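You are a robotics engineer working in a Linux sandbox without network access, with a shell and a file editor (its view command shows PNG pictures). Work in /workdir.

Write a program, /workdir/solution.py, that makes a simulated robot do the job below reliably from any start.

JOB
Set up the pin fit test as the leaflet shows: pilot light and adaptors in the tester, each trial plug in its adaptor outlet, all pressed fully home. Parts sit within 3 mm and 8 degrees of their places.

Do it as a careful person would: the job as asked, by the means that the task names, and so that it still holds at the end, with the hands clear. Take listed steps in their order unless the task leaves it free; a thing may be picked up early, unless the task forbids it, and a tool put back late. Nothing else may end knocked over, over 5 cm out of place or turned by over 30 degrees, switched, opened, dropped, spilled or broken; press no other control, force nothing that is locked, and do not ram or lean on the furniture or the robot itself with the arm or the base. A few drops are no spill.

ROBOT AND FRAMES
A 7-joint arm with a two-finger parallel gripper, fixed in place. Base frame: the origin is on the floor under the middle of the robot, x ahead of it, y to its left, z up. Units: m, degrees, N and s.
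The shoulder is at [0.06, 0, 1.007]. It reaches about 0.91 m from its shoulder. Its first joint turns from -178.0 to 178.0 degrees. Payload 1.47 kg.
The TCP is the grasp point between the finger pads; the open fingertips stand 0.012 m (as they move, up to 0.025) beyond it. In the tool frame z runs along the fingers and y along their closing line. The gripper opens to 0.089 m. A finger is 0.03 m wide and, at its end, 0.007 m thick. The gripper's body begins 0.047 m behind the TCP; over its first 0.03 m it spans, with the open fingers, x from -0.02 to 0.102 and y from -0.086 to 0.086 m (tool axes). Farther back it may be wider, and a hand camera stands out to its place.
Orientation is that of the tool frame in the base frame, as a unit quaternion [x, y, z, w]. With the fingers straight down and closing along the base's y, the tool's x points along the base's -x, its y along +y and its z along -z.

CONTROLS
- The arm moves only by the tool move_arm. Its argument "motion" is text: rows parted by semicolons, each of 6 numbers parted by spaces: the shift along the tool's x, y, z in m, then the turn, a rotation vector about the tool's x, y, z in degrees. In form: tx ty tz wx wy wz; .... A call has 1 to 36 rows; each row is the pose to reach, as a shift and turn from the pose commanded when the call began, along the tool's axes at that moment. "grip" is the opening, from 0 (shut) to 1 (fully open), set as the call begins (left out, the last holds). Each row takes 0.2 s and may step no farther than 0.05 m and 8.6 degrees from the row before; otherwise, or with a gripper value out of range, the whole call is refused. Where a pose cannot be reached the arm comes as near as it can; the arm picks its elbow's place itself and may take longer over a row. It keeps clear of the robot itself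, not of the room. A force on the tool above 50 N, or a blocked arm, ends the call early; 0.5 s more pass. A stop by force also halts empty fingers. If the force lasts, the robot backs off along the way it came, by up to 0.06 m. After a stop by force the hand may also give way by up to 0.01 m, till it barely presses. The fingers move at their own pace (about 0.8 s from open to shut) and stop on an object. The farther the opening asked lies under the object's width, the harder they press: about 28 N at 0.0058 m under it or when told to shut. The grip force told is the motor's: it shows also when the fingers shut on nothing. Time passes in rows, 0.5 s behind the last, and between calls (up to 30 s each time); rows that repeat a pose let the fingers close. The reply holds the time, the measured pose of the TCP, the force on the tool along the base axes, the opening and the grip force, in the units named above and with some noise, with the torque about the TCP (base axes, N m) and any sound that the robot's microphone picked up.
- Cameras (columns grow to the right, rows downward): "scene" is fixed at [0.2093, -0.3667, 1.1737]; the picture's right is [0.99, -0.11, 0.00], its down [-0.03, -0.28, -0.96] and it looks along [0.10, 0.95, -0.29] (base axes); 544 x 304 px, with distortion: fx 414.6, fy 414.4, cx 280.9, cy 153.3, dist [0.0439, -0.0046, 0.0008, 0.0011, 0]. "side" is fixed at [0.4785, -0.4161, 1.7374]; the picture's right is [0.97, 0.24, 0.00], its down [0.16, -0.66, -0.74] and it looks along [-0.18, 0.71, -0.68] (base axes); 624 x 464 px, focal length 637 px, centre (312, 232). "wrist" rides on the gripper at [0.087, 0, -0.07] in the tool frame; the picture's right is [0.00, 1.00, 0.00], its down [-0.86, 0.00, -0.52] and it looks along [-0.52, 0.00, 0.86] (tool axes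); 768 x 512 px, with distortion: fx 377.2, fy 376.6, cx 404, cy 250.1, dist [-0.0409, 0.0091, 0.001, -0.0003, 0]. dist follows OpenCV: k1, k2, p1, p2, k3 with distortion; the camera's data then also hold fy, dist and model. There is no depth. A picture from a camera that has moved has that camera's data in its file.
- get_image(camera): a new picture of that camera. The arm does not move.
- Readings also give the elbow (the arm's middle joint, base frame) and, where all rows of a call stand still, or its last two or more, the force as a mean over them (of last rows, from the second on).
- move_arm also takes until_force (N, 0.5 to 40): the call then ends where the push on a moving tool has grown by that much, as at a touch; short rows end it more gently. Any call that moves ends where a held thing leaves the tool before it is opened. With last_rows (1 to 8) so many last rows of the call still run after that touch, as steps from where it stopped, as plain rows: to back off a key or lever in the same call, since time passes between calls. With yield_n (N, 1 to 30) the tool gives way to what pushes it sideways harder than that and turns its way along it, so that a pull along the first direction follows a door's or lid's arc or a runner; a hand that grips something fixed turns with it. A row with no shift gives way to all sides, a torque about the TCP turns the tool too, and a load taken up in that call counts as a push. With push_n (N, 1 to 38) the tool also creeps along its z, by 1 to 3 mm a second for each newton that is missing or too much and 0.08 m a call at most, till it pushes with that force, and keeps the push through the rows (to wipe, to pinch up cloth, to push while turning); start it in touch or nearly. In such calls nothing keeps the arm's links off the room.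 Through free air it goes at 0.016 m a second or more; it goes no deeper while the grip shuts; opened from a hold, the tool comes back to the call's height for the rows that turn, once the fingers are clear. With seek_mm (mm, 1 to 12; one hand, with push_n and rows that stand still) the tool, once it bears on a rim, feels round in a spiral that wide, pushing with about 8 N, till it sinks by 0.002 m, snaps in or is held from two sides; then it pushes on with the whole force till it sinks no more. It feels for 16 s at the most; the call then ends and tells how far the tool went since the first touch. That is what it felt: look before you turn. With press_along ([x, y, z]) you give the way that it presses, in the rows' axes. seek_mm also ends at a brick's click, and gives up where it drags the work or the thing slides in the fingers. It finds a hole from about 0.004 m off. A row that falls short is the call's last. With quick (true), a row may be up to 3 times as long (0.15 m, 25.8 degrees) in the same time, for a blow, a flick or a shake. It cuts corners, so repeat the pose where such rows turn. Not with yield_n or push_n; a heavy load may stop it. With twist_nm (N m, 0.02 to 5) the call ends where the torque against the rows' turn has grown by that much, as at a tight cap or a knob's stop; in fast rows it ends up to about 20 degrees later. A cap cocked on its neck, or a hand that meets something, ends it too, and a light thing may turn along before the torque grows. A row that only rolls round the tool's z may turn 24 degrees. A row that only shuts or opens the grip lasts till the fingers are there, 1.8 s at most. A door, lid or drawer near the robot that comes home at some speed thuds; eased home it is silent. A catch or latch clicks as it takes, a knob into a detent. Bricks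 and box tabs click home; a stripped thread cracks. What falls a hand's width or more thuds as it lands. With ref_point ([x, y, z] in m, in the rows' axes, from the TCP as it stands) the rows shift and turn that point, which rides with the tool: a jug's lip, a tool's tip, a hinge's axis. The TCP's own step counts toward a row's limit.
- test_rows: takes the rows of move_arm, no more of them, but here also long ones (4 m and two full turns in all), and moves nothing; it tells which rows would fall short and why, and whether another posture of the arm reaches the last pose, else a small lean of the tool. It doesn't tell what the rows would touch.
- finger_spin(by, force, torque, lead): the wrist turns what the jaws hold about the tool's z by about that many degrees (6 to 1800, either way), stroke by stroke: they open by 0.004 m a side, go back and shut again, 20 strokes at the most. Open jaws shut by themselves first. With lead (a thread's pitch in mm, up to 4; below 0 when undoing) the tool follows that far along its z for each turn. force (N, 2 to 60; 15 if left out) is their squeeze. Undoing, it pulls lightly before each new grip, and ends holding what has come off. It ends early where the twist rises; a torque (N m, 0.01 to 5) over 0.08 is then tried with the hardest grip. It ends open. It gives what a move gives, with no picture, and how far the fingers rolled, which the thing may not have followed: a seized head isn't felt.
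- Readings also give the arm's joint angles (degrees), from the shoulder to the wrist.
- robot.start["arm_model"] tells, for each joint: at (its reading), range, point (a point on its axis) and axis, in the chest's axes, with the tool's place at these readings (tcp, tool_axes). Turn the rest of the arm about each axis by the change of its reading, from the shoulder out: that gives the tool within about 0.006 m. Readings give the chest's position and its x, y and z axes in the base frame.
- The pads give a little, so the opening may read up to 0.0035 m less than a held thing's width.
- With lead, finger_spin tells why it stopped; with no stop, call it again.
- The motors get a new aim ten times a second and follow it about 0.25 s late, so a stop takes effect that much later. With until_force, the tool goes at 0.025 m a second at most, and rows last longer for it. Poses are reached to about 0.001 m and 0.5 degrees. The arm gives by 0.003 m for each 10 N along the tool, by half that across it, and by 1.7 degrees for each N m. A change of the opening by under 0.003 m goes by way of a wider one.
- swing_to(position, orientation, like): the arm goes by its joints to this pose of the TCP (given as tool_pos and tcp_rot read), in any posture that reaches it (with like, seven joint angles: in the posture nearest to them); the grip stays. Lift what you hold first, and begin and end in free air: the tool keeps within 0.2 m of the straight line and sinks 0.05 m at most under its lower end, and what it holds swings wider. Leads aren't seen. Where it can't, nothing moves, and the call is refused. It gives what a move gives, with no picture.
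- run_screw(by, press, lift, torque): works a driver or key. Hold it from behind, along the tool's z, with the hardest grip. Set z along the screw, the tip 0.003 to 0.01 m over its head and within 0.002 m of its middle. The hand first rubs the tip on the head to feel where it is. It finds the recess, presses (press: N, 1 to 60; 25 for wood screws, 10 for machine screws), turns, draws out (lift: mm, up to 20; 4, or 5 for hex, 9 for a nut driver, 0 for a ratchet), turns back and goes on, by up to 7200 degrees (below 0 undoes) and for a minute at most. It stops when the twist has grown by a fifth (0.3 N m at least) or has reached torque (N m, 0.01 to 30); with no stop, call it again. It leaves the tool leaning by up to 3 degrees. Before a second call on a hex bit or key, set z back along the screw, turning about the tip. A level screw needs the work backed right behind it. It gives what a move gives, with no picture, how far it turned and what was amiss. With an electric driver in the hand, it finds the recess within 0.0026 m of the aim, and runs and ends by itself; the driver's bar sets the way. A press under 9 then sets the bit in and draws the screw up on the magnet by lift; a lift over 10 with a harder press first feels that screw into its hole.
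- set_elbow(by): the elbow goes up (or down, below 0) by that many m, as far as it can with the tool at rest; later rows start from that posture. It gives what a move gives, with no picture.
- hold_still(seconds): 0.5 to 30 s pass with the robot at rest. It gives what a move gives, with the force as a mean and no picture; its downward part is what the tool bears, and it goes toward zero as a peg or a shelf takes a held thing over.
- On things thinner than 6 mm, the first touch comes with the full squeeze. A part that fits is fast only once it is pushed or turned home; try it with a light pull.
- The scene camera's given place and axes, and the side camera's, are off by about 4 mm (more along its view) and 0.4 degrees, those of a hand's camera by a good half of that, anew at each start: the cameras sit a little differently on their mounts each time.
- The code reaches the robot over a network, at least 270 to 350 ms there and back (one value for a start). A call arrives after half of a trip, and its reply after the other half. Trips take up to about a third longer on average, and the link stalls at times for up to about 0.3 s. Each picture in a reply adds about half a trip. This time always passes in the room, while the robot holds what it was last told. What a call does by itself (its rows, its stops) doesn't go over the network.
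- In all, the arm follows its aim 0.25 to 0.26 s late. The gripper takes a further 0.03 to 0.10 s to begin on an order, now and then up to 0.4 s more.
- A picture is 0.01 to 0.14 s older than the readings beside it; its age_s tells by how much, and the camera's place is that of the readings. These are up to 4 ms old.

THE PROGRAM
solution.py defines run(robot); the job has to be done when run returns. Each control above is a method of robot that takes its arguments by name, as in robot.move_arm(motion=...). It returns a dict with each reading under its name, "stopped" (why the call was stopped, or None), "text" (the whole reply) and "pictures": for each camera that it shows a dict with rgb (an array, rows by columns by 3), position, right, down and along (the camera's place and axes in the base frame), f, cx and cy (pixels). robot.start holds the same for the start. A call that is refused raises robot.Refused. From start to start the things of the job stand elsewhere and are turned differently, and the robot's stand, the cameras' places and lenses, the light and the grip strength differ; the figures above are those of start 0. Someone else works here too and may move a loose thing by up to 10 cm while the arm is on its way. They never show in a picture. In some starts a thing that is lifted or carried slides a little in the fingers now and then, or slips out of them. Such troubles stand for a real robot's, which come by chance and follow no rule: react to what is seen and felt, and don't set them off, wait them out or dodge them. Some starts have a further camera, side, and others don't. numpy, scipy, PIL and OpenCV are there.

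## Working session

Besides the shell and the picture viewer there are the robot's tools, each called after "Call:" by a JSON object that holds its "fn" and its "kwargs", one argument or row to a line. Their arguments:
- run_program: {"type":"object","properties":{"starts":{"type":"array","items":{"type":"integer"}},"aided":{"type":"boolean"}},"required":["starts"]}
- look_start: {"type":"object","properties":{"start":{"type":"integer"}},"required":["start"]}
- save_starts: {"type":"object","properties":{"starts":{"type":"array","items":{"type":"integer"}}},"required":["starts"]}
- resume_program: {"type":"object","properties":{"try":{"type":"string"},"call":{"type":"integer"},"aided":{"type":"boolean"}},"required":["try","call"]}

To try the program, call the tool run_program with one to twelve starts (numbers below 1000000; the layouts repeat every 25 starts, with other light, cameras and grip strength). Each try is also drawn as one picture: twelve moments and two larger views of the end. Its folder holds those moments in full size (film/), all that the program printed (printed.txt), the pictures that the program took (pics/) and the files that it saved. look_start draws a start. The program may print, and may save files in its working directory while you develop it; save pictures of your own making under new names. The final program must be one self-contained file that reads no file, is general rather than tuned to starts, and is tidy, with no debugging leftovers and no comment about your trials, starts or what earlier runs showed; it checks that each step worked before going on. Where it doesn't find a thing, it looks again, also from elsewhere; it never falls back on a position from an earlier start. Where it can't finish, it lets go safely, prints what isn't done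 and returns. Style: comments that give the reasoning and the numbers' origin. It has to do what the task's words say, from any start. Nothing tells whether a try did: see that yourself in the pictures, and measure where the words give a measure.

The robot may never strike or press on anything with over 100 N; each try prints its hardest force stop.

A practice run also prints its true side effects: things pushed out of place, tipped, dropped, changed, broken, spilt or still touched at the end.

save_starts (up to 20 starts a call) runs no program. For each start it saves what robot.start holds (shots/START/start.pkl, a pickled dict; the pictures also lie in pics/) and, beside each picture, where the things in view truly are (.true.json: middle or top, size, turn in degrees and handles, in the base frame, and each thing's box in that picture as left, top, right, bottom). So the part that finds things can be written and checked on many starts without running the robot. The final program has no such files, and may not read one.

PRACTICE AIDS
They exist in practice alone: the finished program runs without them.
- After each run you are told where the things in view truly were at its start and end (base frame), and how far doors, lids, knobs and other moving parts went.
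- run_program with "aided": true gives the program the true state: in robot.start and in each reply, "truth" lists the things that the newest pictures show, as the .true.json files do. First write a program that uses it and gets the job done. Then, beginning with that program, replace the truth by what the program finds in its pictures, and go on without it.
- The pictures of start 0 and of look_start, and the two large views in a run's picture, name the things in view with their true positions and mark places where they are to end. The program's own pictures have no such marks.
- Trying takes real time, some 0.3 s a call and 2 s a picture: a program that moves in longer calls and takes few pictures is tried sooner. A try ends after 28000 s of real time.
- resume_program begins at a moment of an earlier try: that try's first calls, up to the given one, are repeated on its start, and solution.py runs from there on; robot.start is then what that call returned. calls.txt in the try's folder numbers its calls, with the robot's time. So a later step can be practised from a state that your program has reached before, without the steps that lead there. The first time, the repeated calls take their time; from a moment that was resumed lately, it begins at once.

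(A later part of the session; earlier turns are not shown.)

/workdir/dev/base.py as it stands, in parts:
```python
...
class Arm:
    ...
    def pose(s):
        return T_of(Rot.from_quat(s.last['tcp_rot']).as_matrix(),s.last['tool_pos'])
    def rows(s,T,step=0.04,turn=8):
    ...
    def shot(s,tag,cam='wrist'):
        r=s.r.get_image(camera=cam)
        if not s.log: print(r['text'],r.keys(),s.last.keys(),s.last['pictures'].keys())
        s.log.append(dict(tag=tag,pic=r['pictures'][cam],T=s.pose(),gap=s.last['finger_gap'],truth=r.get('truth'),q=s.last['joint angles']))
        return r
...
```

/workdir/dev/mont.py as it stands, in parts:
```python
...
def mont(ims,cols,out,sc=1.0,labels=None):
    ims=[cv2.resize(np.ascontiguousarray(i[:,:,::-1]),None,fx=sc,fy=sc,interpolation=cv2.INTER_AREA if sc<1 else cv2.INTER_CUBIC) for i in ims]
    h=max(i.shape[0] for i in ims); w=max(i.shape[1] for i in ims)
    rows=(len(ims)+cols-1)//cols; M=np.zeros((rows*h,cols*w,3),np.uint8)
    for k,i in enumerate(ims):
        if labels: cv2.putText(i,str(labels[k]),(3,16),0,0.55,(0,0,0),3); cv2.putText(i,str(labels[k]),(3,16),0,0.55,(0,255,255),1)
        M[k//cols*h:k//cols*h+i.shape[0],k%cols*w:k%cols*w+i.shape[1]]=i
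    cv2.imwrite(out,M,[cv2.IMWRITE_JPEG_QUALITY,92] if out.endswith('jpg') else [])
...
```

View /workdir/v/a.jpg

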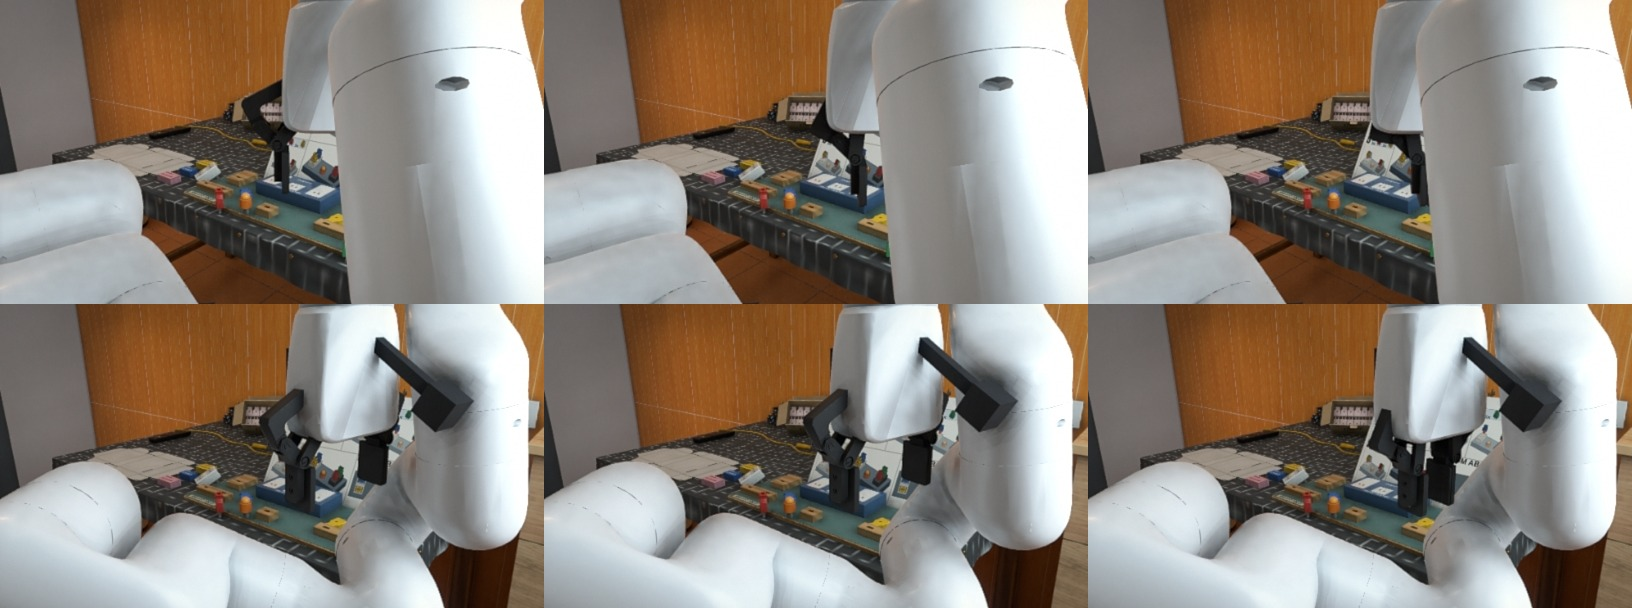

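```bash
cd /workdir; mkdir -p src; cat > src/10_geometry.py <<'E'
import itertools

import cv2
import numpy as np
from scipy import ndimage
from scipy.spatial import ConvexHull
from scipy.spatial.transform import Rotation

MM = 0.001
UP = np.array([0.0, 0.0, 1.0])


# ---------------------------------------------------------------- geometry
# A pose is a 4 x 4 matrix. Most helpers also take stacks of them.

def unit(v):
    v = np.asarray(v, float)
    return v / np.maximum(np.linalg.norm(v, axis=-1, keepdims=True), 1e-12)


def pose(rot=np.eye(3), at=(0.0, 0.0, 0.0)):
    rot, at = np.asarray(rot, float), np.asarray(at, float)
    out = np.zeros(np.broadcast_shapes(rot.shape[:-2], at.shape[:-1]) + (4, 4))
    out[..., :3, :3], out[..., :3, 3], out[..., 3, 3] = rot, at, 1.0
    return out


def inverse(frame):
    rot = np.swapaxes(frame[..., :3, :3], -1, -2)
    return pose(rot, -(rot @ frame[..., :3, 3:])[..., 0])


def carry(frame, points):
    """Points (n x 3) given in a frame, as seen from outside it."""
    return np.asarray(points, float) @ np.swapaxes(frame[..., :3, :3], -1, -2) + (
        frame[..., None, :3, 3] if np.ndim(points) > 1 else frame[..., :3, 3])


def shifted(frame, by):
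    return pose(frame[..., :3, :3], frame[..., :3, 3] + by)


def spin(vector):
    """Rotation matrices of rotation vectors in radians."""
    vector = np.asarray(vector, float)
    flat = Rotation.from_rotvec(vector.reshape(-1, 3)).as_matrix()
    return flat.reshape(vector.shape[:-1] + (3, 3))


def spin_vector(rot):
    flat = Rotation.from_matrix(rot.reshape(-1, 3, 3)).as_rotvec()
    return flat.reshape(rot.shape[:-2] + (3,))


def about(axis, degrees):
    return spin(np.radians(degrees)[..., None] * np.eye(3)["xyz".index(axis)])


def angle_between(a, b):
    return np.degrees(np.arccos(np.clip(np.sum(unit(a) * unit(b), -1), -1, 1)))


def turn_between(a, b):
    trace = np.sum(a[..., :3, :3] * b[..., :3, :3], (-1, -2))
    return np.degrees(np.arccos(np.clip((trace - 1) / 2, -1, 1)))


def distance(a, b):
    return np.linalg.norm(a[..., :3, 3] - b[..., :3, 3], axis=-1)


def nudged(frame, step):
    """A frame shifted by step[:3] and turned by step[3:] along its own axes."""
    return frame @ pose(spin(step[..., 3:]), step[..., :3])


class Boxes:
    """A set of oriented boxes: all solids are made of these for collision tests."""

    def __init__(self, frames=np.zeros((0, 4, 4)), halves=np.zeros((0, 3))):
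        self.frames, self.halves = frames, halves

    @staticmethod
    def spanning(*ranges):
        """Boxes from (x0, x1, y0, y1, z0, z1) in mm."""
        ends = np.array(ranges, float).reshape(-1, 3, 2) * MM
        return Boxes(pose(at=ends.mean(2)), np.abs(ends[..., 1] - ends[..., 0]) / 2)

    def __add__(self, other):
        return Boxes(np.concatenate([self.frames, other.frames]),
                     np.concatenate([self.halves, other.halves]))

    def at(self, frame):
        return Boxes(frame @ self.frames, self.halves)

    def corners(self):
        signs = np.array(list(itertools.product((-1, 1), repeat=3)))
        return carry(self.frames, signs * self.halves[:, None]).reshape(-1, 3)

    def gap_to_points(self, points):
        """Distance of each point to the nearest box, below zero inside one."""
        points = np.asarray(points, float)
        gap = np.full(points.shape[:-1], np.inf)
        for frame, half in zip(self.frames, self.halves):
            out = np.abs((points - frame[:3, 3]) @ frame[:3, :3]) - half
            gap = np.minimum(gap, np.linalg.norm(np.maximum(out, 0), axis=-1) + np.minimum(out.max(-1), 0))
        return gap

    def hide(self, eye, points):
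        """Whether a box stands between the eye and each point."""
        hidden = np.zeros(points.shape[:-1], bool)
        for frame, half in zip(self.frames, self.halves):
            start, ray = (eye - frame[:3, 3]) @ frame[:3, :3], (points - eye) @ frame[:3, :3]
            ray = np.where(np.abs(ray) < 1e-9, 1e-9, ray)
            a, b = (-half - start) / ray, (half - start) / ray
            enter, leave = np.minimum(a, b).max(-1), np.maximum(a, b).min(-1)
            hidden |= (enter < leave) & (enter < 1) & (leave > 0)
        return hidden

    def clearance(self, frames, others, enough=0.03):
        """For these boxes put at each of the frames: the least gap to the others, up to `enough`.

        The gap of two boxes is the widest one along their 15 separating axes."""
        frames = frames.reshape(-1, 4, 4)
        least = np.full(len(frames), enough)
        mine = frames[:, None] @ self.frames
        for frame, half in zip(others.frames, others.halves):
            rot = frame[:3, :3].T @ mine[..., :3, :3]
            at = (mine[..., :3, 3] - frame[:3, 3]) @ frame[:3, :3]
            gap = (np.abs(at) - half - (np.abs(rot) * self.halves[:, None]).sum(-1)).max(-1)
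            i, k = np.nonzero(gap < least[:, None])
            if len(i):
                own = np.swapaxes(rot[i, k], 1, 2)
                crossed = np.cross(np.eye(3)[None, :, None], own[:, None]).reshape(-1, 9, 3)
                axes = unit(np.concatenate([own, crossed], 1))
                apart = (np.abs(axes @ at[i, k][..., None])[..., 0] - np.abs(axes) @ half
                         - (np.abs(axes @ rot[i, k]) * self.halves[k][:, None]).sum(-1))
                apart[np.abs(axes).sum(-1) < 0.5] = -np.inf
                np.minimum.at(least, i, np.maximum(gap[i, k], apart.max(1)))
        return least


E
cat > src/20_kinematics.py <<'E'
# ---------------------------------------------------------------- the arm's joints

class Kinematics:
    """Forward and inverse kinematics from robot.start["arm_model"], for many poses at once."""

    SWIVELS = (0, 25, -25, 50, -50)  # joint 3: the elbow stays up, and leans only where that helps
    LIMIT_MARGIN = 7                 # degrees kept from each joint's end
    LEAST_BEND = 36                  # joint 4: the arm is straight at 23; at 36 some 4 mm of reach are left

    def __init__(self, start):
        model = start["arm_model"]
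        chest = pose(np.array(start["chest axes"]).T, start["chest position"])
        self.zero, self.range = np.array(model["at"]), np.array(model["range"])
        self.points = carry(chest, model["point"])
        self.axes = unit(np.array(model["axis"]) @ chest[:3, :3].T)
        self.tool = chest @ pose(Rotation.from_matrix(np.array(model["tool_axes"]).T).as_matrix(), model["tcp"])
        self.shoulder = self.points[0]

    def chain(self, joints):
        """Tool poses, and a point on and the direction of each joint's axis."""
        frame, points, axes = pose(at=np.zeros((len(joints), 3))), [], []
        for point, axis, angle in zip(self.points, self.axes, np.radians(joints - self.zero).T):
            points.append(frame[:, :3, :3] @ point + frame[:, :3, 3])
            axes.append(frame[:, :3, :3] @ axis)
            rot = spin(angle[:, None] * axis)
            frame = frame @ pose(rot, point - rot @ point)
        return frame @ self.tool, np.stack(points, 1), np.stack(axes, 1)

    def follow(self, targets, joints, rounds=12):
        """Joints near the given ones, joint 3 kept, that reach the targets, and whether they do."""
        joints, free = np.array(joints, float), [0, 1, 3, 4, 5, 6]
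        busy = np.arange(len(joints))
        for _ in range(rounds):
            tool, points, axes = self.chain(joints[busy])
            # A radian is weighed as 0.3 m, about the lever of the wrist.
            error = np.c_[targets[busy, :3, 3] - tool[:, :3, 3],
                          0.3 * spin_vector(targets[busy, :3, :3] @ np.swapaxes(tool[:, :3, :3], 1, 2))]
            lever = np.concatenate([np.cross(axes, tool[:, None, :3, 3] - points), 0.3 * axes], 2)[:, free]
            step = np.linalg.solve(lever @ np.swapaxes(lever, 1, 2) + 1e-4 * np.eye(6), lever @ error[..., None])[..., 0]
            step *= np.minimum(1, 0.6 / np.maximum(np.abs(step).max(1, keepdims=True), 1e-9))
            joints[np.ix_(busy, free)] += np.degrees(step)
            busy = busy[np.linalg.norm(error, axis=1) > 0.7 * MM]
            if not len(busy):
                break
        reached = np.ones(len(joints), bool)
        reached[busy] = False
        return joints, reached

    def strain(self, joints):
        """How awkward postures are: 0 is at ease, infinite is not allowed."""
        margin = np.minimum(joints - self.range[:, 0], self.range[:, 1] - joints).min(1)
        bend = joints[:, 3]
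        cost = (np.abs(joints[:, 2]) / 100 + np.maximum(0, 20 - margin) / 20 + np.maximum(0, 50 - bend) / 20
                + np.maximum(0, bend - 145) / 20          # folded up, the hand comes near the arm's foot
                + np.maximum(0, 25 - np.abs(joints[:, 5])) / 20  # joints 5 and 7 line up at 0
                + np.maximum(0, np.abs(joints[:, 4]) - 70) / 60)
        allowed = (margin > self.LIMIT_MARGIN) & (bend > self.LEAST_BEND) & (bend < 162) & (np.abs(joints[:, 4]) < 125)
        return np.where(allowed, cost, np.inf)

    def solve(self, targets):
        """The easiest posture for each target and its strain."""
        targets = targets.reshape(-1, 4, 4)
        best, least = np.zeros((len(targets), 7)), np.full(len(targets), np.inf)
        wrist = targets[:, :3, 3] - 0.25 * targets[:, :3, 2] - self.shoulder
        heading = np.degrees(np.arctan2(wrist[:, 1], wrist[:, 0]))
        for swivel in self.SWIVELS:
            todo = np.nonzero((least > abs(swivel) / 100 + 0.3) & (np.linalg.norm(wrist, axis=1) < 0.75))[0]
            if not len(todo):
                break
            seed = np.tile([0.0, 20, swivel, 90, 0, 70, 0], (len(todo), 1))
            seed[:, 0] = heading[todo] - 0.6 * swivel
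            roll = np.swapaxes(self.chain(seed)[0][:, :3, :3], 1, 2) @ targets[todo, :3, :3]
            seed[:, 6] = np.degrees(np.arctan2(roll[:, 1, 0] - roll[:, 0, 1], roll[:, 0, 0] + roll[:, 1, 1]))
            joints, reached = self.follow(targets[todo], seed, 20)
            joints = (joints + 180) % 360 - 180
            cost = np.where(reached, self.strain(joints), np.inf)
            better = cost < least[todo]
            best[todo[better]], least[todo[better]] = joints[better], cost[better]
        return best, least


E
cat > /tmp/t.py <<'E'
exec(open('src/10_geometry.py').read()+open('src/20_kinematics.py').read())
import pickle,time
d=pickle.load(open('shots/0/start.pkl','rb')); K=Kinematics(d)
L=pickle.load(open('runs/005_start0/log.pkl','rb'))
q=np.array([l['q'] for l in L]); T=np.array([l['T'] for l in L])
print(np.round(distance(K.chain(q)[0],T)*1000,1))
t=time.time(); j,c=K.solve(T); print(time.time()-t); print(np.c_[j.round(),c.round(2)][::3])
D=np.diag([-1.,1,-1])
for tilt in (0,20,45,60,80):
  for r in (0.4,0.5,0.6,0.7,0.78):
    Ts=pose(about('z',np.arange(0,360,30.))@about('y',-tilt)@about('z',180)@D,[r+0.06,0,0.79])
    Ts2=Ts@pose(about('z',180))
    print(tilt,r,K.solve(Ts)[1].round(1),K.solve(Ts2)[1].round(1))
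t=time.time(); K.solve(np.tile(Ts,(100,1,1))); print(time.time()-t)
E
python3 /tmp/t.py
```

```text
[0.9 0.9 0.5 0.6 0.8 1.  0.2 0.3 0.7 1.1 0.8 0.2 0.4 0.7 1.1 0.9 0.8 0.5
 0.7 0.6 0.2 0.7 0.7 0.5 0.7 0.8 0.9 0.1]
0.08220767974853516
[[  72.     51.      0.     38.     -4.     83.   -153.      0.61]
 [   0.      0.      0.      0.      0.      0.      0.       inf]
 [   0.      0.      0.      0.      0.      0.      0.       inf]
 [   0.      0.      0.      0.      0.      0.      0.       inf]
 [  63.     44.      0.     66.      2.     76.   -162.      0.37]
 [ 118.     23.    -50.    112.     21.     55.    163.      0.9 ]
 [  40.     35.      0.     85.      0.     60.   -155.      0.  ]
 [  37.     43.     50.     90.    -35.     65.   -160.      0.74]
 [  51.     22.      0.    106.     -0.     53.   -144.      0.  ]
 [  36.     28.     50.    107.    -26.     57.   -158.      0.65]]
0 0.4 [ 0.  0.  0.  0.  0.  0. inf  0.  0.  0.  0.  0.] [inf  0.  0.  0.  0.  0.  0.  0.  0.  0.  0.  0.]
0 0.5 [0.  0.  0.  0.  0.  0.  0.5 0.  0.  0.  0.  0. ] [0.5 0.  0.  0.  0.  0.  0.  0.  0.  0.  0.  0. ]
0 0.6 [0.  0.  0.  0.  0.  0.  0.5 0.  0.  0.  0.  0. ] [0.5 0.  0.  0.  0.  0.  0.  0.  0.  0.  0.  0. ]
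0 0.7 [0.  0.  0.  0.  0.  0.  0.9 0.  0.  0.  0.  0. ] [0.9 0.  0.  0.  0.  0.  0.  0.  0.  0.  0.  0. ]
0 0.78 [inf inf inf inf inf inf inf inf inf inf inf inf] [inf inf inf inf inf inf inf inf inf inf inf inf]
20 0.4 [1.9 1.1 0.1 0.  0.  0.3 0.9 0.3 0.  0.  0.1 1.1] [2.3 1.1 0.1 0.  0.  0.  0.  0.  0.  0.  0.1 1.1]
20 0.5 [0.9 0.5 0.  0.  0.  0.2 0.7 0.2 0.  0.  0.  0.5] [0.9 0.5 0.  0.  0.  0.  0.  0.  0.  0.  0.  0.5]
20 0.6 [0.6 0.1 0.  0.  0.  0.1 0.9 0.1 0.  0.  0.  0.1] [0.6 0.1 0.  0.  0.  0.  0.  0.  0.  0.  0.  0.1]
20 0.7 [ 0.  0.  0.  0. inf inf inf inf inf  0.  0.  0.] [0.5 0.  0.  0.  inf inf inf inf inf 0.  0.  0. ]
20 0.78 [0.  0.2 inf inf inf inf inf inf inf inf inf 0.2] [0.7 0.2 inf inf inf inf inf inf inf inf inf 0.2]
45 0.4 [inf 1.3 0.2 0.  0.  0.5 0.6 0.5 0.  0.  0.2 1.3] [inf 1.3 0.2 0.  0.  0.  0.  0.  0.  0.  0.2 1.3]
45 0.5 [0.3 0.7 0.1 0.  0.  0.3 0.8 0.3 0.  0.  0.1 0.7] [0.7 0.7 0.1 0.  0.  0.  0.  0.  0.  0.  0.1 0.7]
45 0.6 [0.  0.7 0.  0.  0.3 inf inf inf 0.3 0.  0.  0.7] [0.2 0.7 0.  0.  0.3 inf inf inf 0.3 0.  0.  0.7]
45 0.7 [0.4 0.4 0.  inf inf inf inf inf inf inf 0.  0.4] [1.4 0.4 0.  inf inf inf inf inf inf inf 0.  0.4]
45 0.78 [1.  0.  0.4 inf inf inf inf inf inf inf 0.4 0. ] [1.1 0.  0.4 inf inf inf inf inf inf inf 0.4 0. ]
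60 0.4 [inf inf 0.4 0.  0.1 0.2 0.5 0.2 0.1 0.  0.4 inf] [inf 2.  0.2 0.  0.  0.  0.  0.  0.  0.  0.2 2. ]
60 0.5 [0.2 inf 0.2 0.  0.  inf inf inf 0.  0.  0.2 inf] [0.8 inf 0.2 0.  0.  inf inf inf 0.  0.  0.2 inf]
60 0.6 [0.  0.9 0.2 0.  inf inf inf inf inf 0.  0.2 0.9] [0.4 0.9 0.2 0.  inf inf inf inf inf 0.  0.2 0.9]
60 0.7 [0.  0.8 0.1 inf inf inf inf inf inf inf 0.1 0.8] [0.2 0.8 0.1 inf inf inf inf inf inf inf 0.1 0.8]
60 0.78 [0.  0.5 0.2 inf inf inf inf inf inf inf 0.2 0.5] [inf 0.5 0.2 inf inf inf inf inf inf inf 0.2 0.5]
80 0.4 [inf 2.2 0.8 0.3 0.2 0.4 1.  0.4 0.2 0.3 0.8 2.2] [inf 1.5 0.2 0.  0.  0.  0.3 0.  0.  0.  0.2 1.5]
80 0.5 [1.1 inf 0.6 0.  0.  inf inf inf 0.  0.  0.6 inf] [1.1 1.2 0.3 0.  0.  inf inf inf 0.  0.  0.3 1.1]
80 0.6 [0.4 inf 0.4 0.  inf inf inf inf inf 0.  0.4 inf] [0.6 1.3 0.4 0.  inf inf inf inf inf 0.  0.4 1.3]
80 0.7 [0.  1.7 0.4 inf inf inf inf inf inf inf 0.4 1.7] [0.4 1.1 0.4 inf inf inf inf inf inf inf 0.4 1.1]
80 0.78 [0.  1.  0.8 inf inf inf inf inf inf inf 0.8 1. ] [0.4 1.  0.8 inf inf inf inf inf inf inf 0.8 1. ]
0.37941479682922363
```

```bash
cd /workdir; cat > src/30_view.py <<'E'
# ---------------------------------------------------------------- pictures

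def camera_frame(picture):
    axes = np.c_[picture["right"], picture["down"], picture["along"]]
    return pose(Rotation.from_matrix(axes).as_matrix(), picture["position"])


def sample(image, pixels):
    """The image's values at pixel places of any shape; zero outside it."""
    flat = np.ascontiguousarray(pixels, np.float32).reshape(-1, 2)
    count, width = len(flat), 1024  # remap takes no side over 32767
    flat = np.concatenate([flat, np.zeros((width - count % width, 2), np.float32)]).reshape(-1, width, 2)
    values = cv2.remap(image, flat, None, cv2.INTER_LINEAR)
    return values.reshape((-1,) + image.shape[2:])[:count].reshape(pixels.shape[:-1] + image.shape[2:])


class View:
    """One picture and its camera. `slip` is the frame in which the camera truly sits, in its given frame."""

    def __init__(self, picture, tool=None, gap=None):
        self.rgb = np.asarray(picture["rgb"], np.float32)
        self.given, self.tool, self.gap = camera_frame(picture), tool, gap
        self.focal = np.array([picture["f"], picture.get("fy", picture["f"])])
        self.centre = np.array([picture["cx"], picture["cy"]])
        self.lens = np.asarray(picture.get("dist", np.zeros(5)), float)
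        self.clear = np.ones(self.rgb.shape[:2], np.float32)  # 0 where the fingers are in the way
        self.maps = {}
        self.mount(np.eye(4))

    def mount(self, slip):
        self.frame = self.given @ slip
        self.eye = self.frame[:3, 3]

    def project(self, points):
        local = (points - self.eye) @ self.frame[:3, :3]
        depth = np.maximum(local[..., 2], 1e-3)
        # Far outside the picture the lens formula folds back, so the rays are cut off there.
        x, y = np.clip(local[..., 0] / depth, -1.6, 1.6), np.clip(local[..., 1] / depth, -1.6, 1.6)
        k1, k2, p1, p2, k3 = self.lens
        r2 = x * x + y * y
        gain = 1 + r2 * (k1 + r2 * (k2 + r2 * k3))
        bent = np.stack([x * gain + 2 * p1 * x * y + p2 * (r2 + 2 * x * x),
                         y * gain + p1 * (r2 + 2 * y * y) + 2 * p2 * x * y], -1)
        return bent * self.focal + self.centre

    def sees(self, pixels):
        return sample(self.clear, pixels) > 0.99


E
cat > dev/lib.py <<'E'
import glob,pickle,time,sys,json,os
for f in sorted(glob.glob('/workdir/src/*.py')): exec(compile(open(f).read(),f,'exec'))
sys.path.insert(0,'/workdir/dev')
from mont import mont,crop
np.set_printoptions(suppress=True,precision=4,linewidth=170)
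def rect(v,B,z,x0,x1,y0,y1,s):
    X,Y=np.meshgrid(np.arange(x0,x1,s),np.arange(y1,y0,-s))
    P=np.stack([X,Y,np.full_like(X,z)],-1)*MM@B[:3,:3].T+B[:3,3]
    uv=v.project(P).astype(np.float32)
    return np.clip(cv2.remap(v.rgb,uv[...,0],uv[...,1],cv2.INTER_CUBIC),0,255).astype(np.uint8)
def grid(im,x0,x1,y0,y1,s,step=10,lab=20):
    im=im.copy()
    for x in np.arange(np.ceil(x0/step)*step,x1,step):
        for y in np.arange(np.ceil(y0/step)*step,y1,step):
            cv2.circle(im,(int(round((x-x0)/s)),int(round((y1-y)/s))),1,(255,0,255),-1)
    for x in np.arange(np.ceil(x0/lab)*lab,x1,lab): cv2.putText(im,'%d'%x,(int((x-x0)/s)-10,12),0,0.4,(255,255,0),1)
    for y in np.arange(np.ceil(y0/lab)*lab,y1,lab): cv2.putText(im,'%d'%y,(0,int((y1-y)/s)+4),0,0.4,(255,255,0),1)
    return im
E
cat > dev/cal1.py <<'E'
exec(open('/workdir/dev/lib.py').read())
from scipy.optimize import least_squares
L=pickle.load(open('runs/005_start0/log.pkl','rb'))
V=[View(l['pic']) for l in L]
B0=pose(about('z',-45),[0.352,0.579,0.798])
def model(g):
    X,W,y0,y1,y2,ys,sp=g; P=[];N=[]
    for cx,ya,yb in ((-X,y0,y2),(0,y0,y1),(X,y0,y2)):
        for t in np.linspace(0.15,0.85,8):
            for sx in (-1,1): P.append([cx+sx*W/2,ya+t*(yb-ya),0]); N.append([sx,0,0])
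            P.append([cx-W/2+t*W,ya,0]); N.append([0,-1,0]); P.append([cx-W/2+t*W,yb,0]); N.append([0,1,0])
    S=[[cx+sx*sp/2,ys,0] for cx in (-X,0,X) for sx in (-1,1)]
    return np.array(P)*MM,np.array(N,float),np.array(S)*MM
x=np.r_[np.zeros(10),[66.5,42,-38,0,34,-20,12.7]]
def unpack(x): return nudged(np.eye(4),x[:6]), nudged(B0,np.r_[x[6:9],0,0,x[9]])
for it,reach in enumerate((10,6,3,2,2)):
    slip,B=unpack(x); P,N,S=model(x[10:]); obs=[]
    for v in V:
        v.mount(slip); g=v.rgb[...,0].copy()
        uv=v.project(carry(B,P)); tn=unit(v.project(carry(B,P+np.cross(N,UP)*1e-4))-uv); n=np.c_[-tn[:,1],tn[:,0]]
        n*=np.sign(((v.project(carry(B,P+N*1e-4))-uv)*n).sum(1))[:,None]
        s=np.arange(-reach-2,reach+2.01,0.25); pr=sample(g,uv[:,None]+s[:,None]*n[:,None])
        d=-ndimage.gaussian_filter1d(pr,3,axis=1,order=1)*4; k=d[:,8:-8].argmax(1)+8; i=np.arange(len(k))
        a,b,c=d[i,k-1],d[i,k],d[i,k+1]; off=s[k]+0.25*0.5*(a-c)/np.minimum(a-2*b+c,-1e-6)
        out=sample(v.rgb,uv+n*(off[:,None]+3))
        ok=(b>20)&(out[:,2]>out[:,0]+20)&(uv>5).all(1)&(uv<[763,507]).all(1)
        su=v.project(carry(B,S)); so=np.zeros(6,bool)
        if it>=2:
          for j in range(6):
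            yy,xx=np.mgrid[-4:4.1:0.25,-7:7.1:0.25][::-1]*MM; Q=np.stack([yy*4/7,xx*7/4,0*xx],-1)+S[j]
            q=v.project(Q@B[:3,:3].T+B[:3,3]); val=sample(g,q); border=np.r_[val[0],val[-1],val[:,0],val[:,-1]]
            if border.min()>0.75*np.median(border) and np.median(border)>100:
                w=np.maximum(0,0.85*np.median(border)-val); so[j]=w.sum()>0; su[j]=(q*w[...,None]).sum((0,1))/max(w.sum(),1e-9)
        if ok.sum()>30: obs.append((v,ok,uv+n*off[:,None],n,so,su))
    def res(x):
        slip,B=unpack(x); P,N,S=model(x[10:]); r=[]
        for v,ok,e,n,so,su in obs:
            v.mount(slip); r.append(((v.project(carry(B,P))-e)*n).sum(1)[ok]); r.append((v.project(carry(B,S))-su)[so].ravel())
        r.append([(x[10]-66.5)*1e-3,(x[12]+38)*10,(x[15]+20)*1e-3,(x[16]-12.7)*1e-3])
        return np.concatenate(r)
    o=least_squares(res,x,loss='soft_l1',f_scale=0.3,x_scale='jac'); x=o.x
    print(len(obs),len(o.fun),np.median(abs(o.fun)),x[:3]*1000,np.degrees(x[3:6]),x[6:9]*1000,np.degrees(x[9]),x[10:])
slip,B=unpack(x); pickle.dump((slip,B),open('dev/cal005.pkl','wb'))
d=pickle.load(open('shots/0/start.pkl','rb')); T=pose(Rotation.from_quat(d['tcp_rot']).as_matrix(),d['tool_pos']); print(inverse(T)@camera_frame(d['pictures']['wrist'])@slip)
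P,N,S=model(x[10:])
for v,ok,e,n,so,su in obs:
    v.mount(slip); r=((v.project(carry(B,P))-e)*n).sum(1)[ok]; print(V.index(v),ok.sum(),r.mean().round(2),r.std().round(2),(v.project(carry(B,S))-su)[so].mean(0) if so.any() else '')
E
python3 dev/cal1.py
```

```text
22 1698 0.1539891688477713 [-0.8661  4.4634  2.4362] [-0.0055 -0.0146  0.0175] [0.0286 1.0232 0.4032] -0.003265107738271144 [ 65.9651  42.1778 -38.       0.173   34.2183 -20.      12.7   ]
22 1681 0.1532807217870898 [-0.8991  4.4247  2.5536] [-0.0072 -0.0108  0.017 ] [0.0418 1.0236 0.287 ] 0.0020336360553863514 [ 65.9616  42.1879 -38.       0.2025  34.2462 -20.      12.7   ]
22 1894 0.1640471445722675 [-0.9043  4.4248  2.5308] [-0.0093 -0.009   0.0152] [0.0338 1.0153 0.3386] 0.007111632605193407 [ 65.9645  42.1856 -38.       0.1951  34.2337 -18.6915  12.71  ]
22 1894 0.16358287285761253 [-0.9053  4.4227  2.5315] [-0.0094 -0.0089  0.0153] [0.0345 1.0146 0.3369] 0.006937954878869916 [ 65.9642  42.1861 -38.       0.1951  34.2348 -18.6914  12.7099]
22 1894 0.16450807553966096 [-0.9057  4.4232  2.5315] [-0.0093 -0.0088  0.0154] [0.0348 1.0147 0.3369] 0.00685242588383356 [ 65.9642  42.1859 -38.       0.1949  34.2345 -18.6913  12.7099]
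[[ 0.0004 -0.8556 -0.5176  0.0829]
 [ 1.      0.0002  0.0005 -0.0019]
 [-0.0003 -0.5176  0.8556 -0.07  ]
 [ 0.      0.      0.      1.    ]]
0 80 -0.08 0.31 [ 0.2922 -0.2011]
1 67 -0.01 0.15 [-0.1011 -0.001 ]
2 72 0.08 0.14 [-0.1746  0.2754]
4 72 -0.17 0.19 [-0.2138 -0.4559]
6 96 0.07 0.41 [0.3428 0.3088]
7 96 -0.02 0.13 [-0.1112  0.2057]
8 96 0.01 0.21 [-0.3838  0.0848]
9 96 0.05 0.27 [ 0.0764 -0.1789]
10 94 -0.04 0.11 [-0.4852  0.0708]
11 96 0.05 0.31 [-0.5933 -0.3996]
12 94 -0.01 0.2 [ 0.1173 -0.1268]
13 96 -0.03 0.21 [-0.01    0.2357]
14 83 -0.01 0.16 [ 0.0795 -0.2437]
15 69 -0.02 0.22 [ 0.3055 -0.4019]
16 74 0.03 0.12 [ 0.1688 -0.3126]
17 50 0.02 0.11 [ 0.4154 -0.2838]
20 83 0.04 0.09 [ 0.0337 -0.3882]
21 60 -0.07 0.96 [-0.2759  0.7859]
24 38 0.06 0.26 [-0.5439  0.1819]
25 40 0.03 0.17 [-0.7115 -0.3668]
26 79 0.01 0.15 [ 0.3332 -0.3362]
27 45 0.06 0.21 [ 0.3812 -0.6497]
```

```bash
cd /workdir; cat > /tmp/t.py <<'E'
exec(open('/workdir/dev/lib.py').read())
L=pickle.load(open('runs/005_start0/log.pkl','rb')); slip,B=pickle.load(open('dev/cal005.pkl','rb'))
B=B@pose(at=[0,-0.001,-0.0003]); print(B[:3,3])
V=[View(l['pic']) for l in L]
for v in V: v.mount(slip)
def med(z,*a):
    S=[]
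    for v in V:
        im=rect(v,B,z,*a).astype(np.float32); im[im.max(-1)<45]=np.nan; S.append(im)
    return np.nan_to_num(np.nanmedian(S,0)).astype(np.uint8)
import warnings; warnings.simplefilter('ignore')
a=(-300,300,-200,90,0.4)
mont([grid(med(-18,*a),*a),grid(med(-36,*a),*a)],1,'v/a.jpg')
E
python3 /tmp/t.py
```

```text
[0.352 0.579 0.798]
```

View /workdir/v/a.jpg

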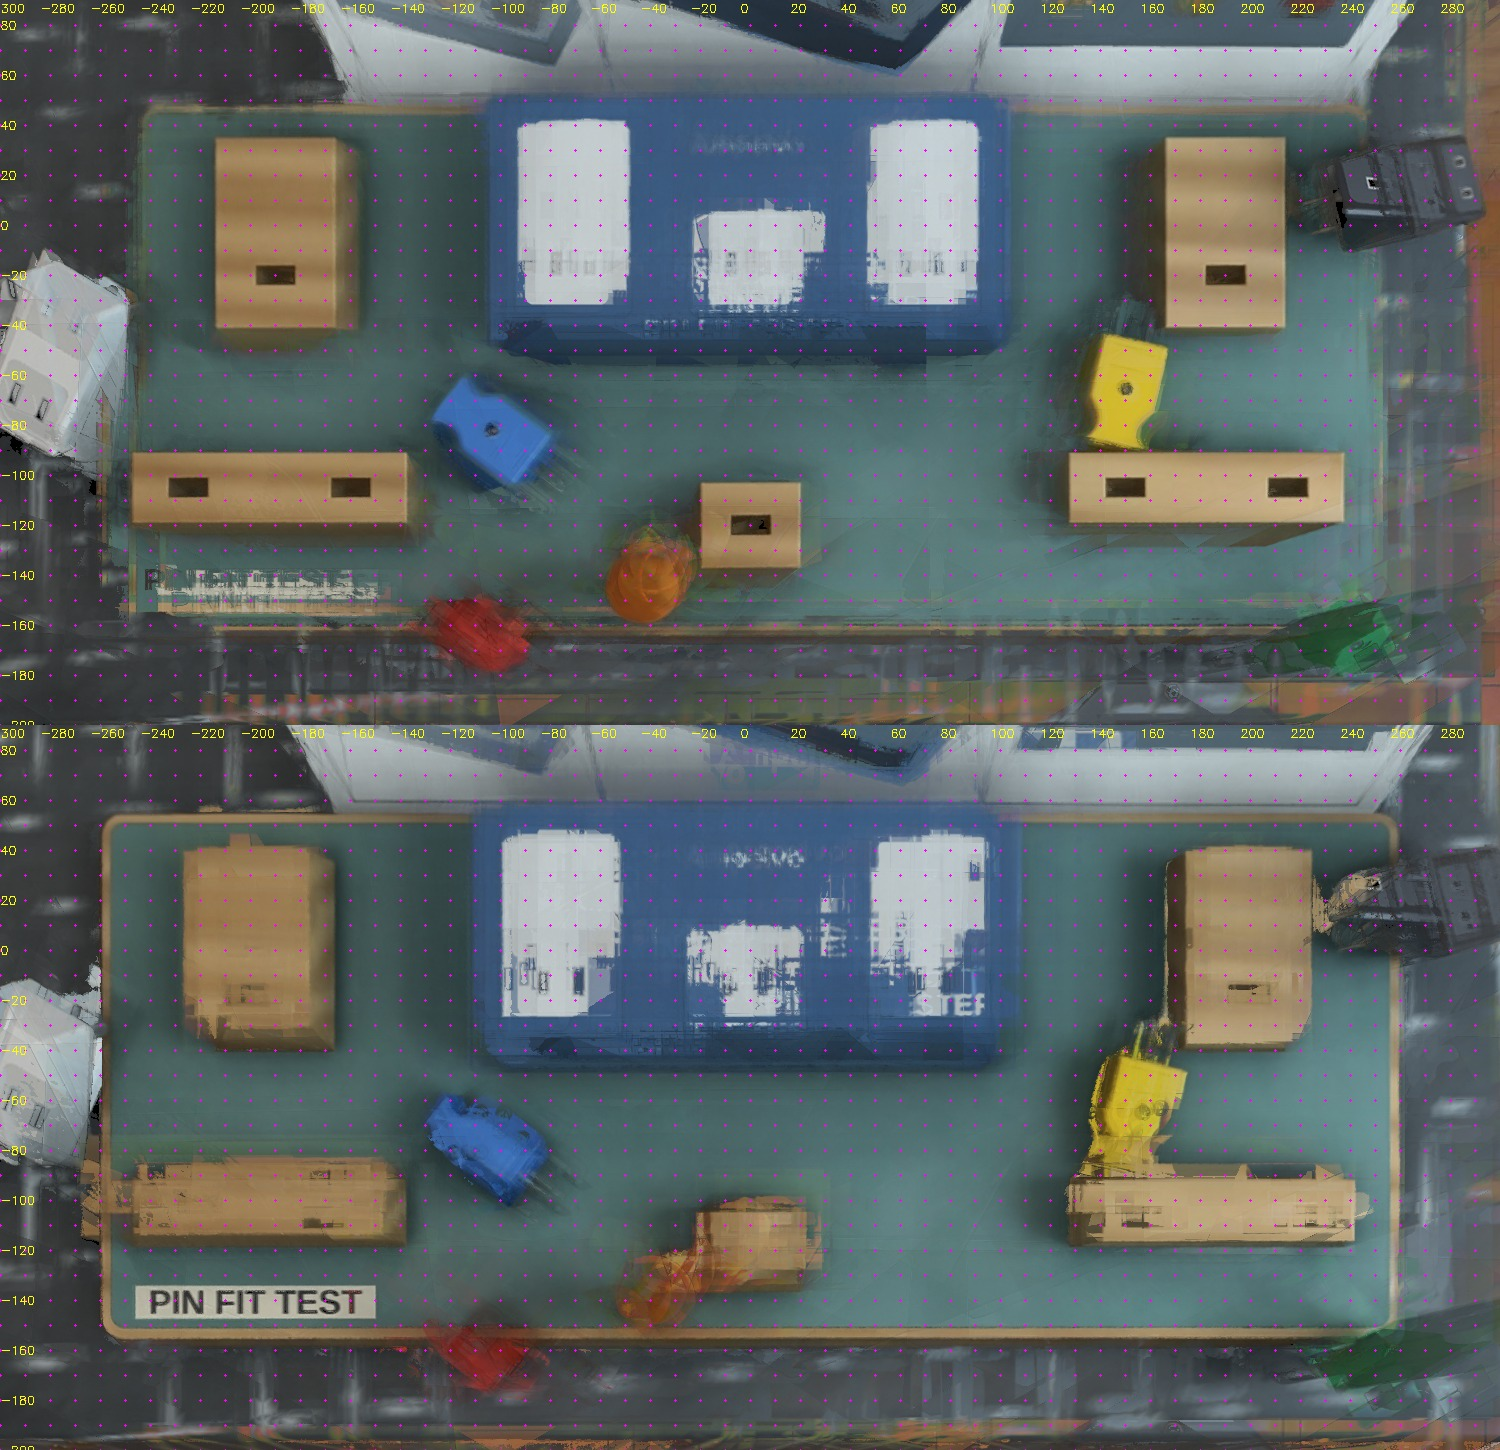

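```bash
cd /workdir; cat > /tmp/t.py <<'E'
exec(open('/workdir/dev/lib.py').read())
L=pickle.load(open('runs/005_start0/log.pkl','rb')); slip,B=pickle.load(open('dev/cal005.pkl','rb'))
B=B@pose(at=[0,-0.001,-0.0003])
V=[View(l['pic']) for l in L]
for v in V: v.mount(slip)
from scipy.optimize import minimize
def F(p): return B@pose(about('x',90-p[1]),[0,p[0]*MM,-0.048])
def cost(p):
    S=np.array([rect(V[i],F(p),0,-100,200,30,200,1.5).astype(float).mean(-1) for i in (2,3,4,5,6)])
    S=ndimage.gaussian_filter(S,(0,1,1))
    return np.minimum(abs(S-np.median(S,0)),40).mean()
best=min(((cost((y,a)),y,a) for y in range(55,100,5) for a in range(15,40,2)))
o=minimize(cost,best[1:],method='Nelder-Mead'); print(best,o.x,o.fun)
a=(-200,290,-20,320,0.5)
i1=grid(rect(V[3],F(o.x),0,*a),*a)
i2=rect(V[12],F(o.x),0,-70,100,15,133,0.1735)
mont([i1,i2],2,'v/a.jpg')
print([t for t in L[3]['truth'] if 'leaf' in t['name']])
E
python3 /tmp/t.py
```

```text
(np.float64(6.285661690938267), 55, 29) [51.8555 30.1488] 6.141374687327519
[{'name': 'pin fit test leaflet', 'centre': [0.491, 0.657, 0.883], 'size': [0.42, 0.193, 0.265], 'yaw': -45.0, 'tilt': 0, 'foot_top_z': [0.75, 1.015]}]
```

View /workdir/v/a.jpg

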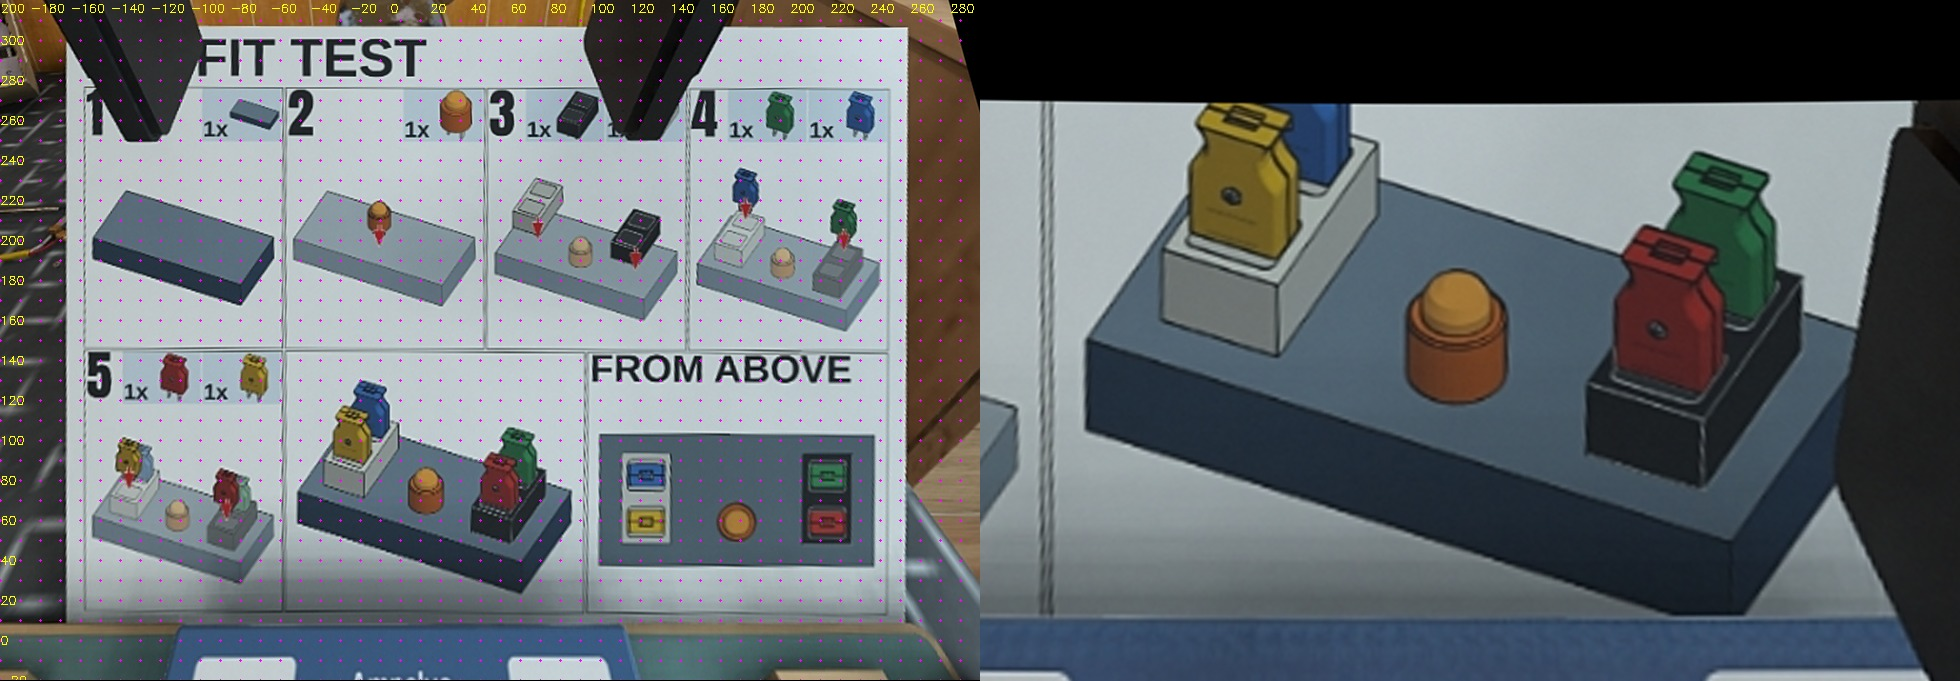

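```bash
cd /workdir; cat > /tmp/t.py <<'E'
exec(open('/workdir/dev/lib.py').read())
L=pickle.load(open('runs/006_start0/log.pkl','rb')); slip,B=pickle.load(open('dev/cal005.pkl','rb'))
S=[l for l in L if l['tag']=='g']; W=[l for l in L if l['tag']=='w']
ims=[]
a=(-110,110,-40,190,0.35)
for i in (0,3):
    l=S[i]; v=View(l['pic']); T=l['T']; print((inverse(T)@v.frame)[:3,3])
    F=T@pose(np.array([[0,0,-1],[1,0,0],[0,-1,0.]]))
    ims.append(grid(rect(v,F,0,*a),*a))
l=S[6]; v=View(l['pic']); T=l['T']; print((inverse(T)@v.frame)[:3,3])
F=T@pose(np.array([[1,0,0],[0,0,1],[0,-1,0.]])); a=(-90,130,-40,190,0.35); ims.append(grid(rect(v,F,0,*a),*a))
ims=[(255*(i/255.)**0.6).astype(np.uint8) for i in ims]
mont(ims,3,'v/a.jpg')
ims=[]
for i in (0,3):
    l=W[i]; v=View(l['pic']); v.mount(slip); T=l['T']; im=(255*(l['pic']['rgb']/255.)**0.55).astype(np.uint8); g=l['gap']*1000
    y=35.465-(88.9-g)/2; tip=np.sqrt(55**2-y*y)-42.04+12
    bx=Boxes.spanning((-15,15,g/2,g/2+7,tip-37,tip),(-15,15,-g/2-7,-g/2,tip-37,tip))
    c=v.project(bx.at(T).corners()).reshape(-1,8,2)
    for b in c:
        for p,q in itertools.combinations(range(8),2):
            if bin(p^q).count('1')==1: cv2.line(im,tuple((b[p]*16).astype(int)),tuple((b[q]*16).astype(int)),(0,255,0),1,cv2.LINE_AA,4)
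    ims.append(im[230:])
mont(ims,1,'v/b.jpg',1.8)
E
python3 /tmp/t.py
```

```text
[ 0.3551  0.0524 -0.133 ]
[ 0.3551  0.0524 -0.133 ]
[ 0.235   0.2704 -0.1341]
```

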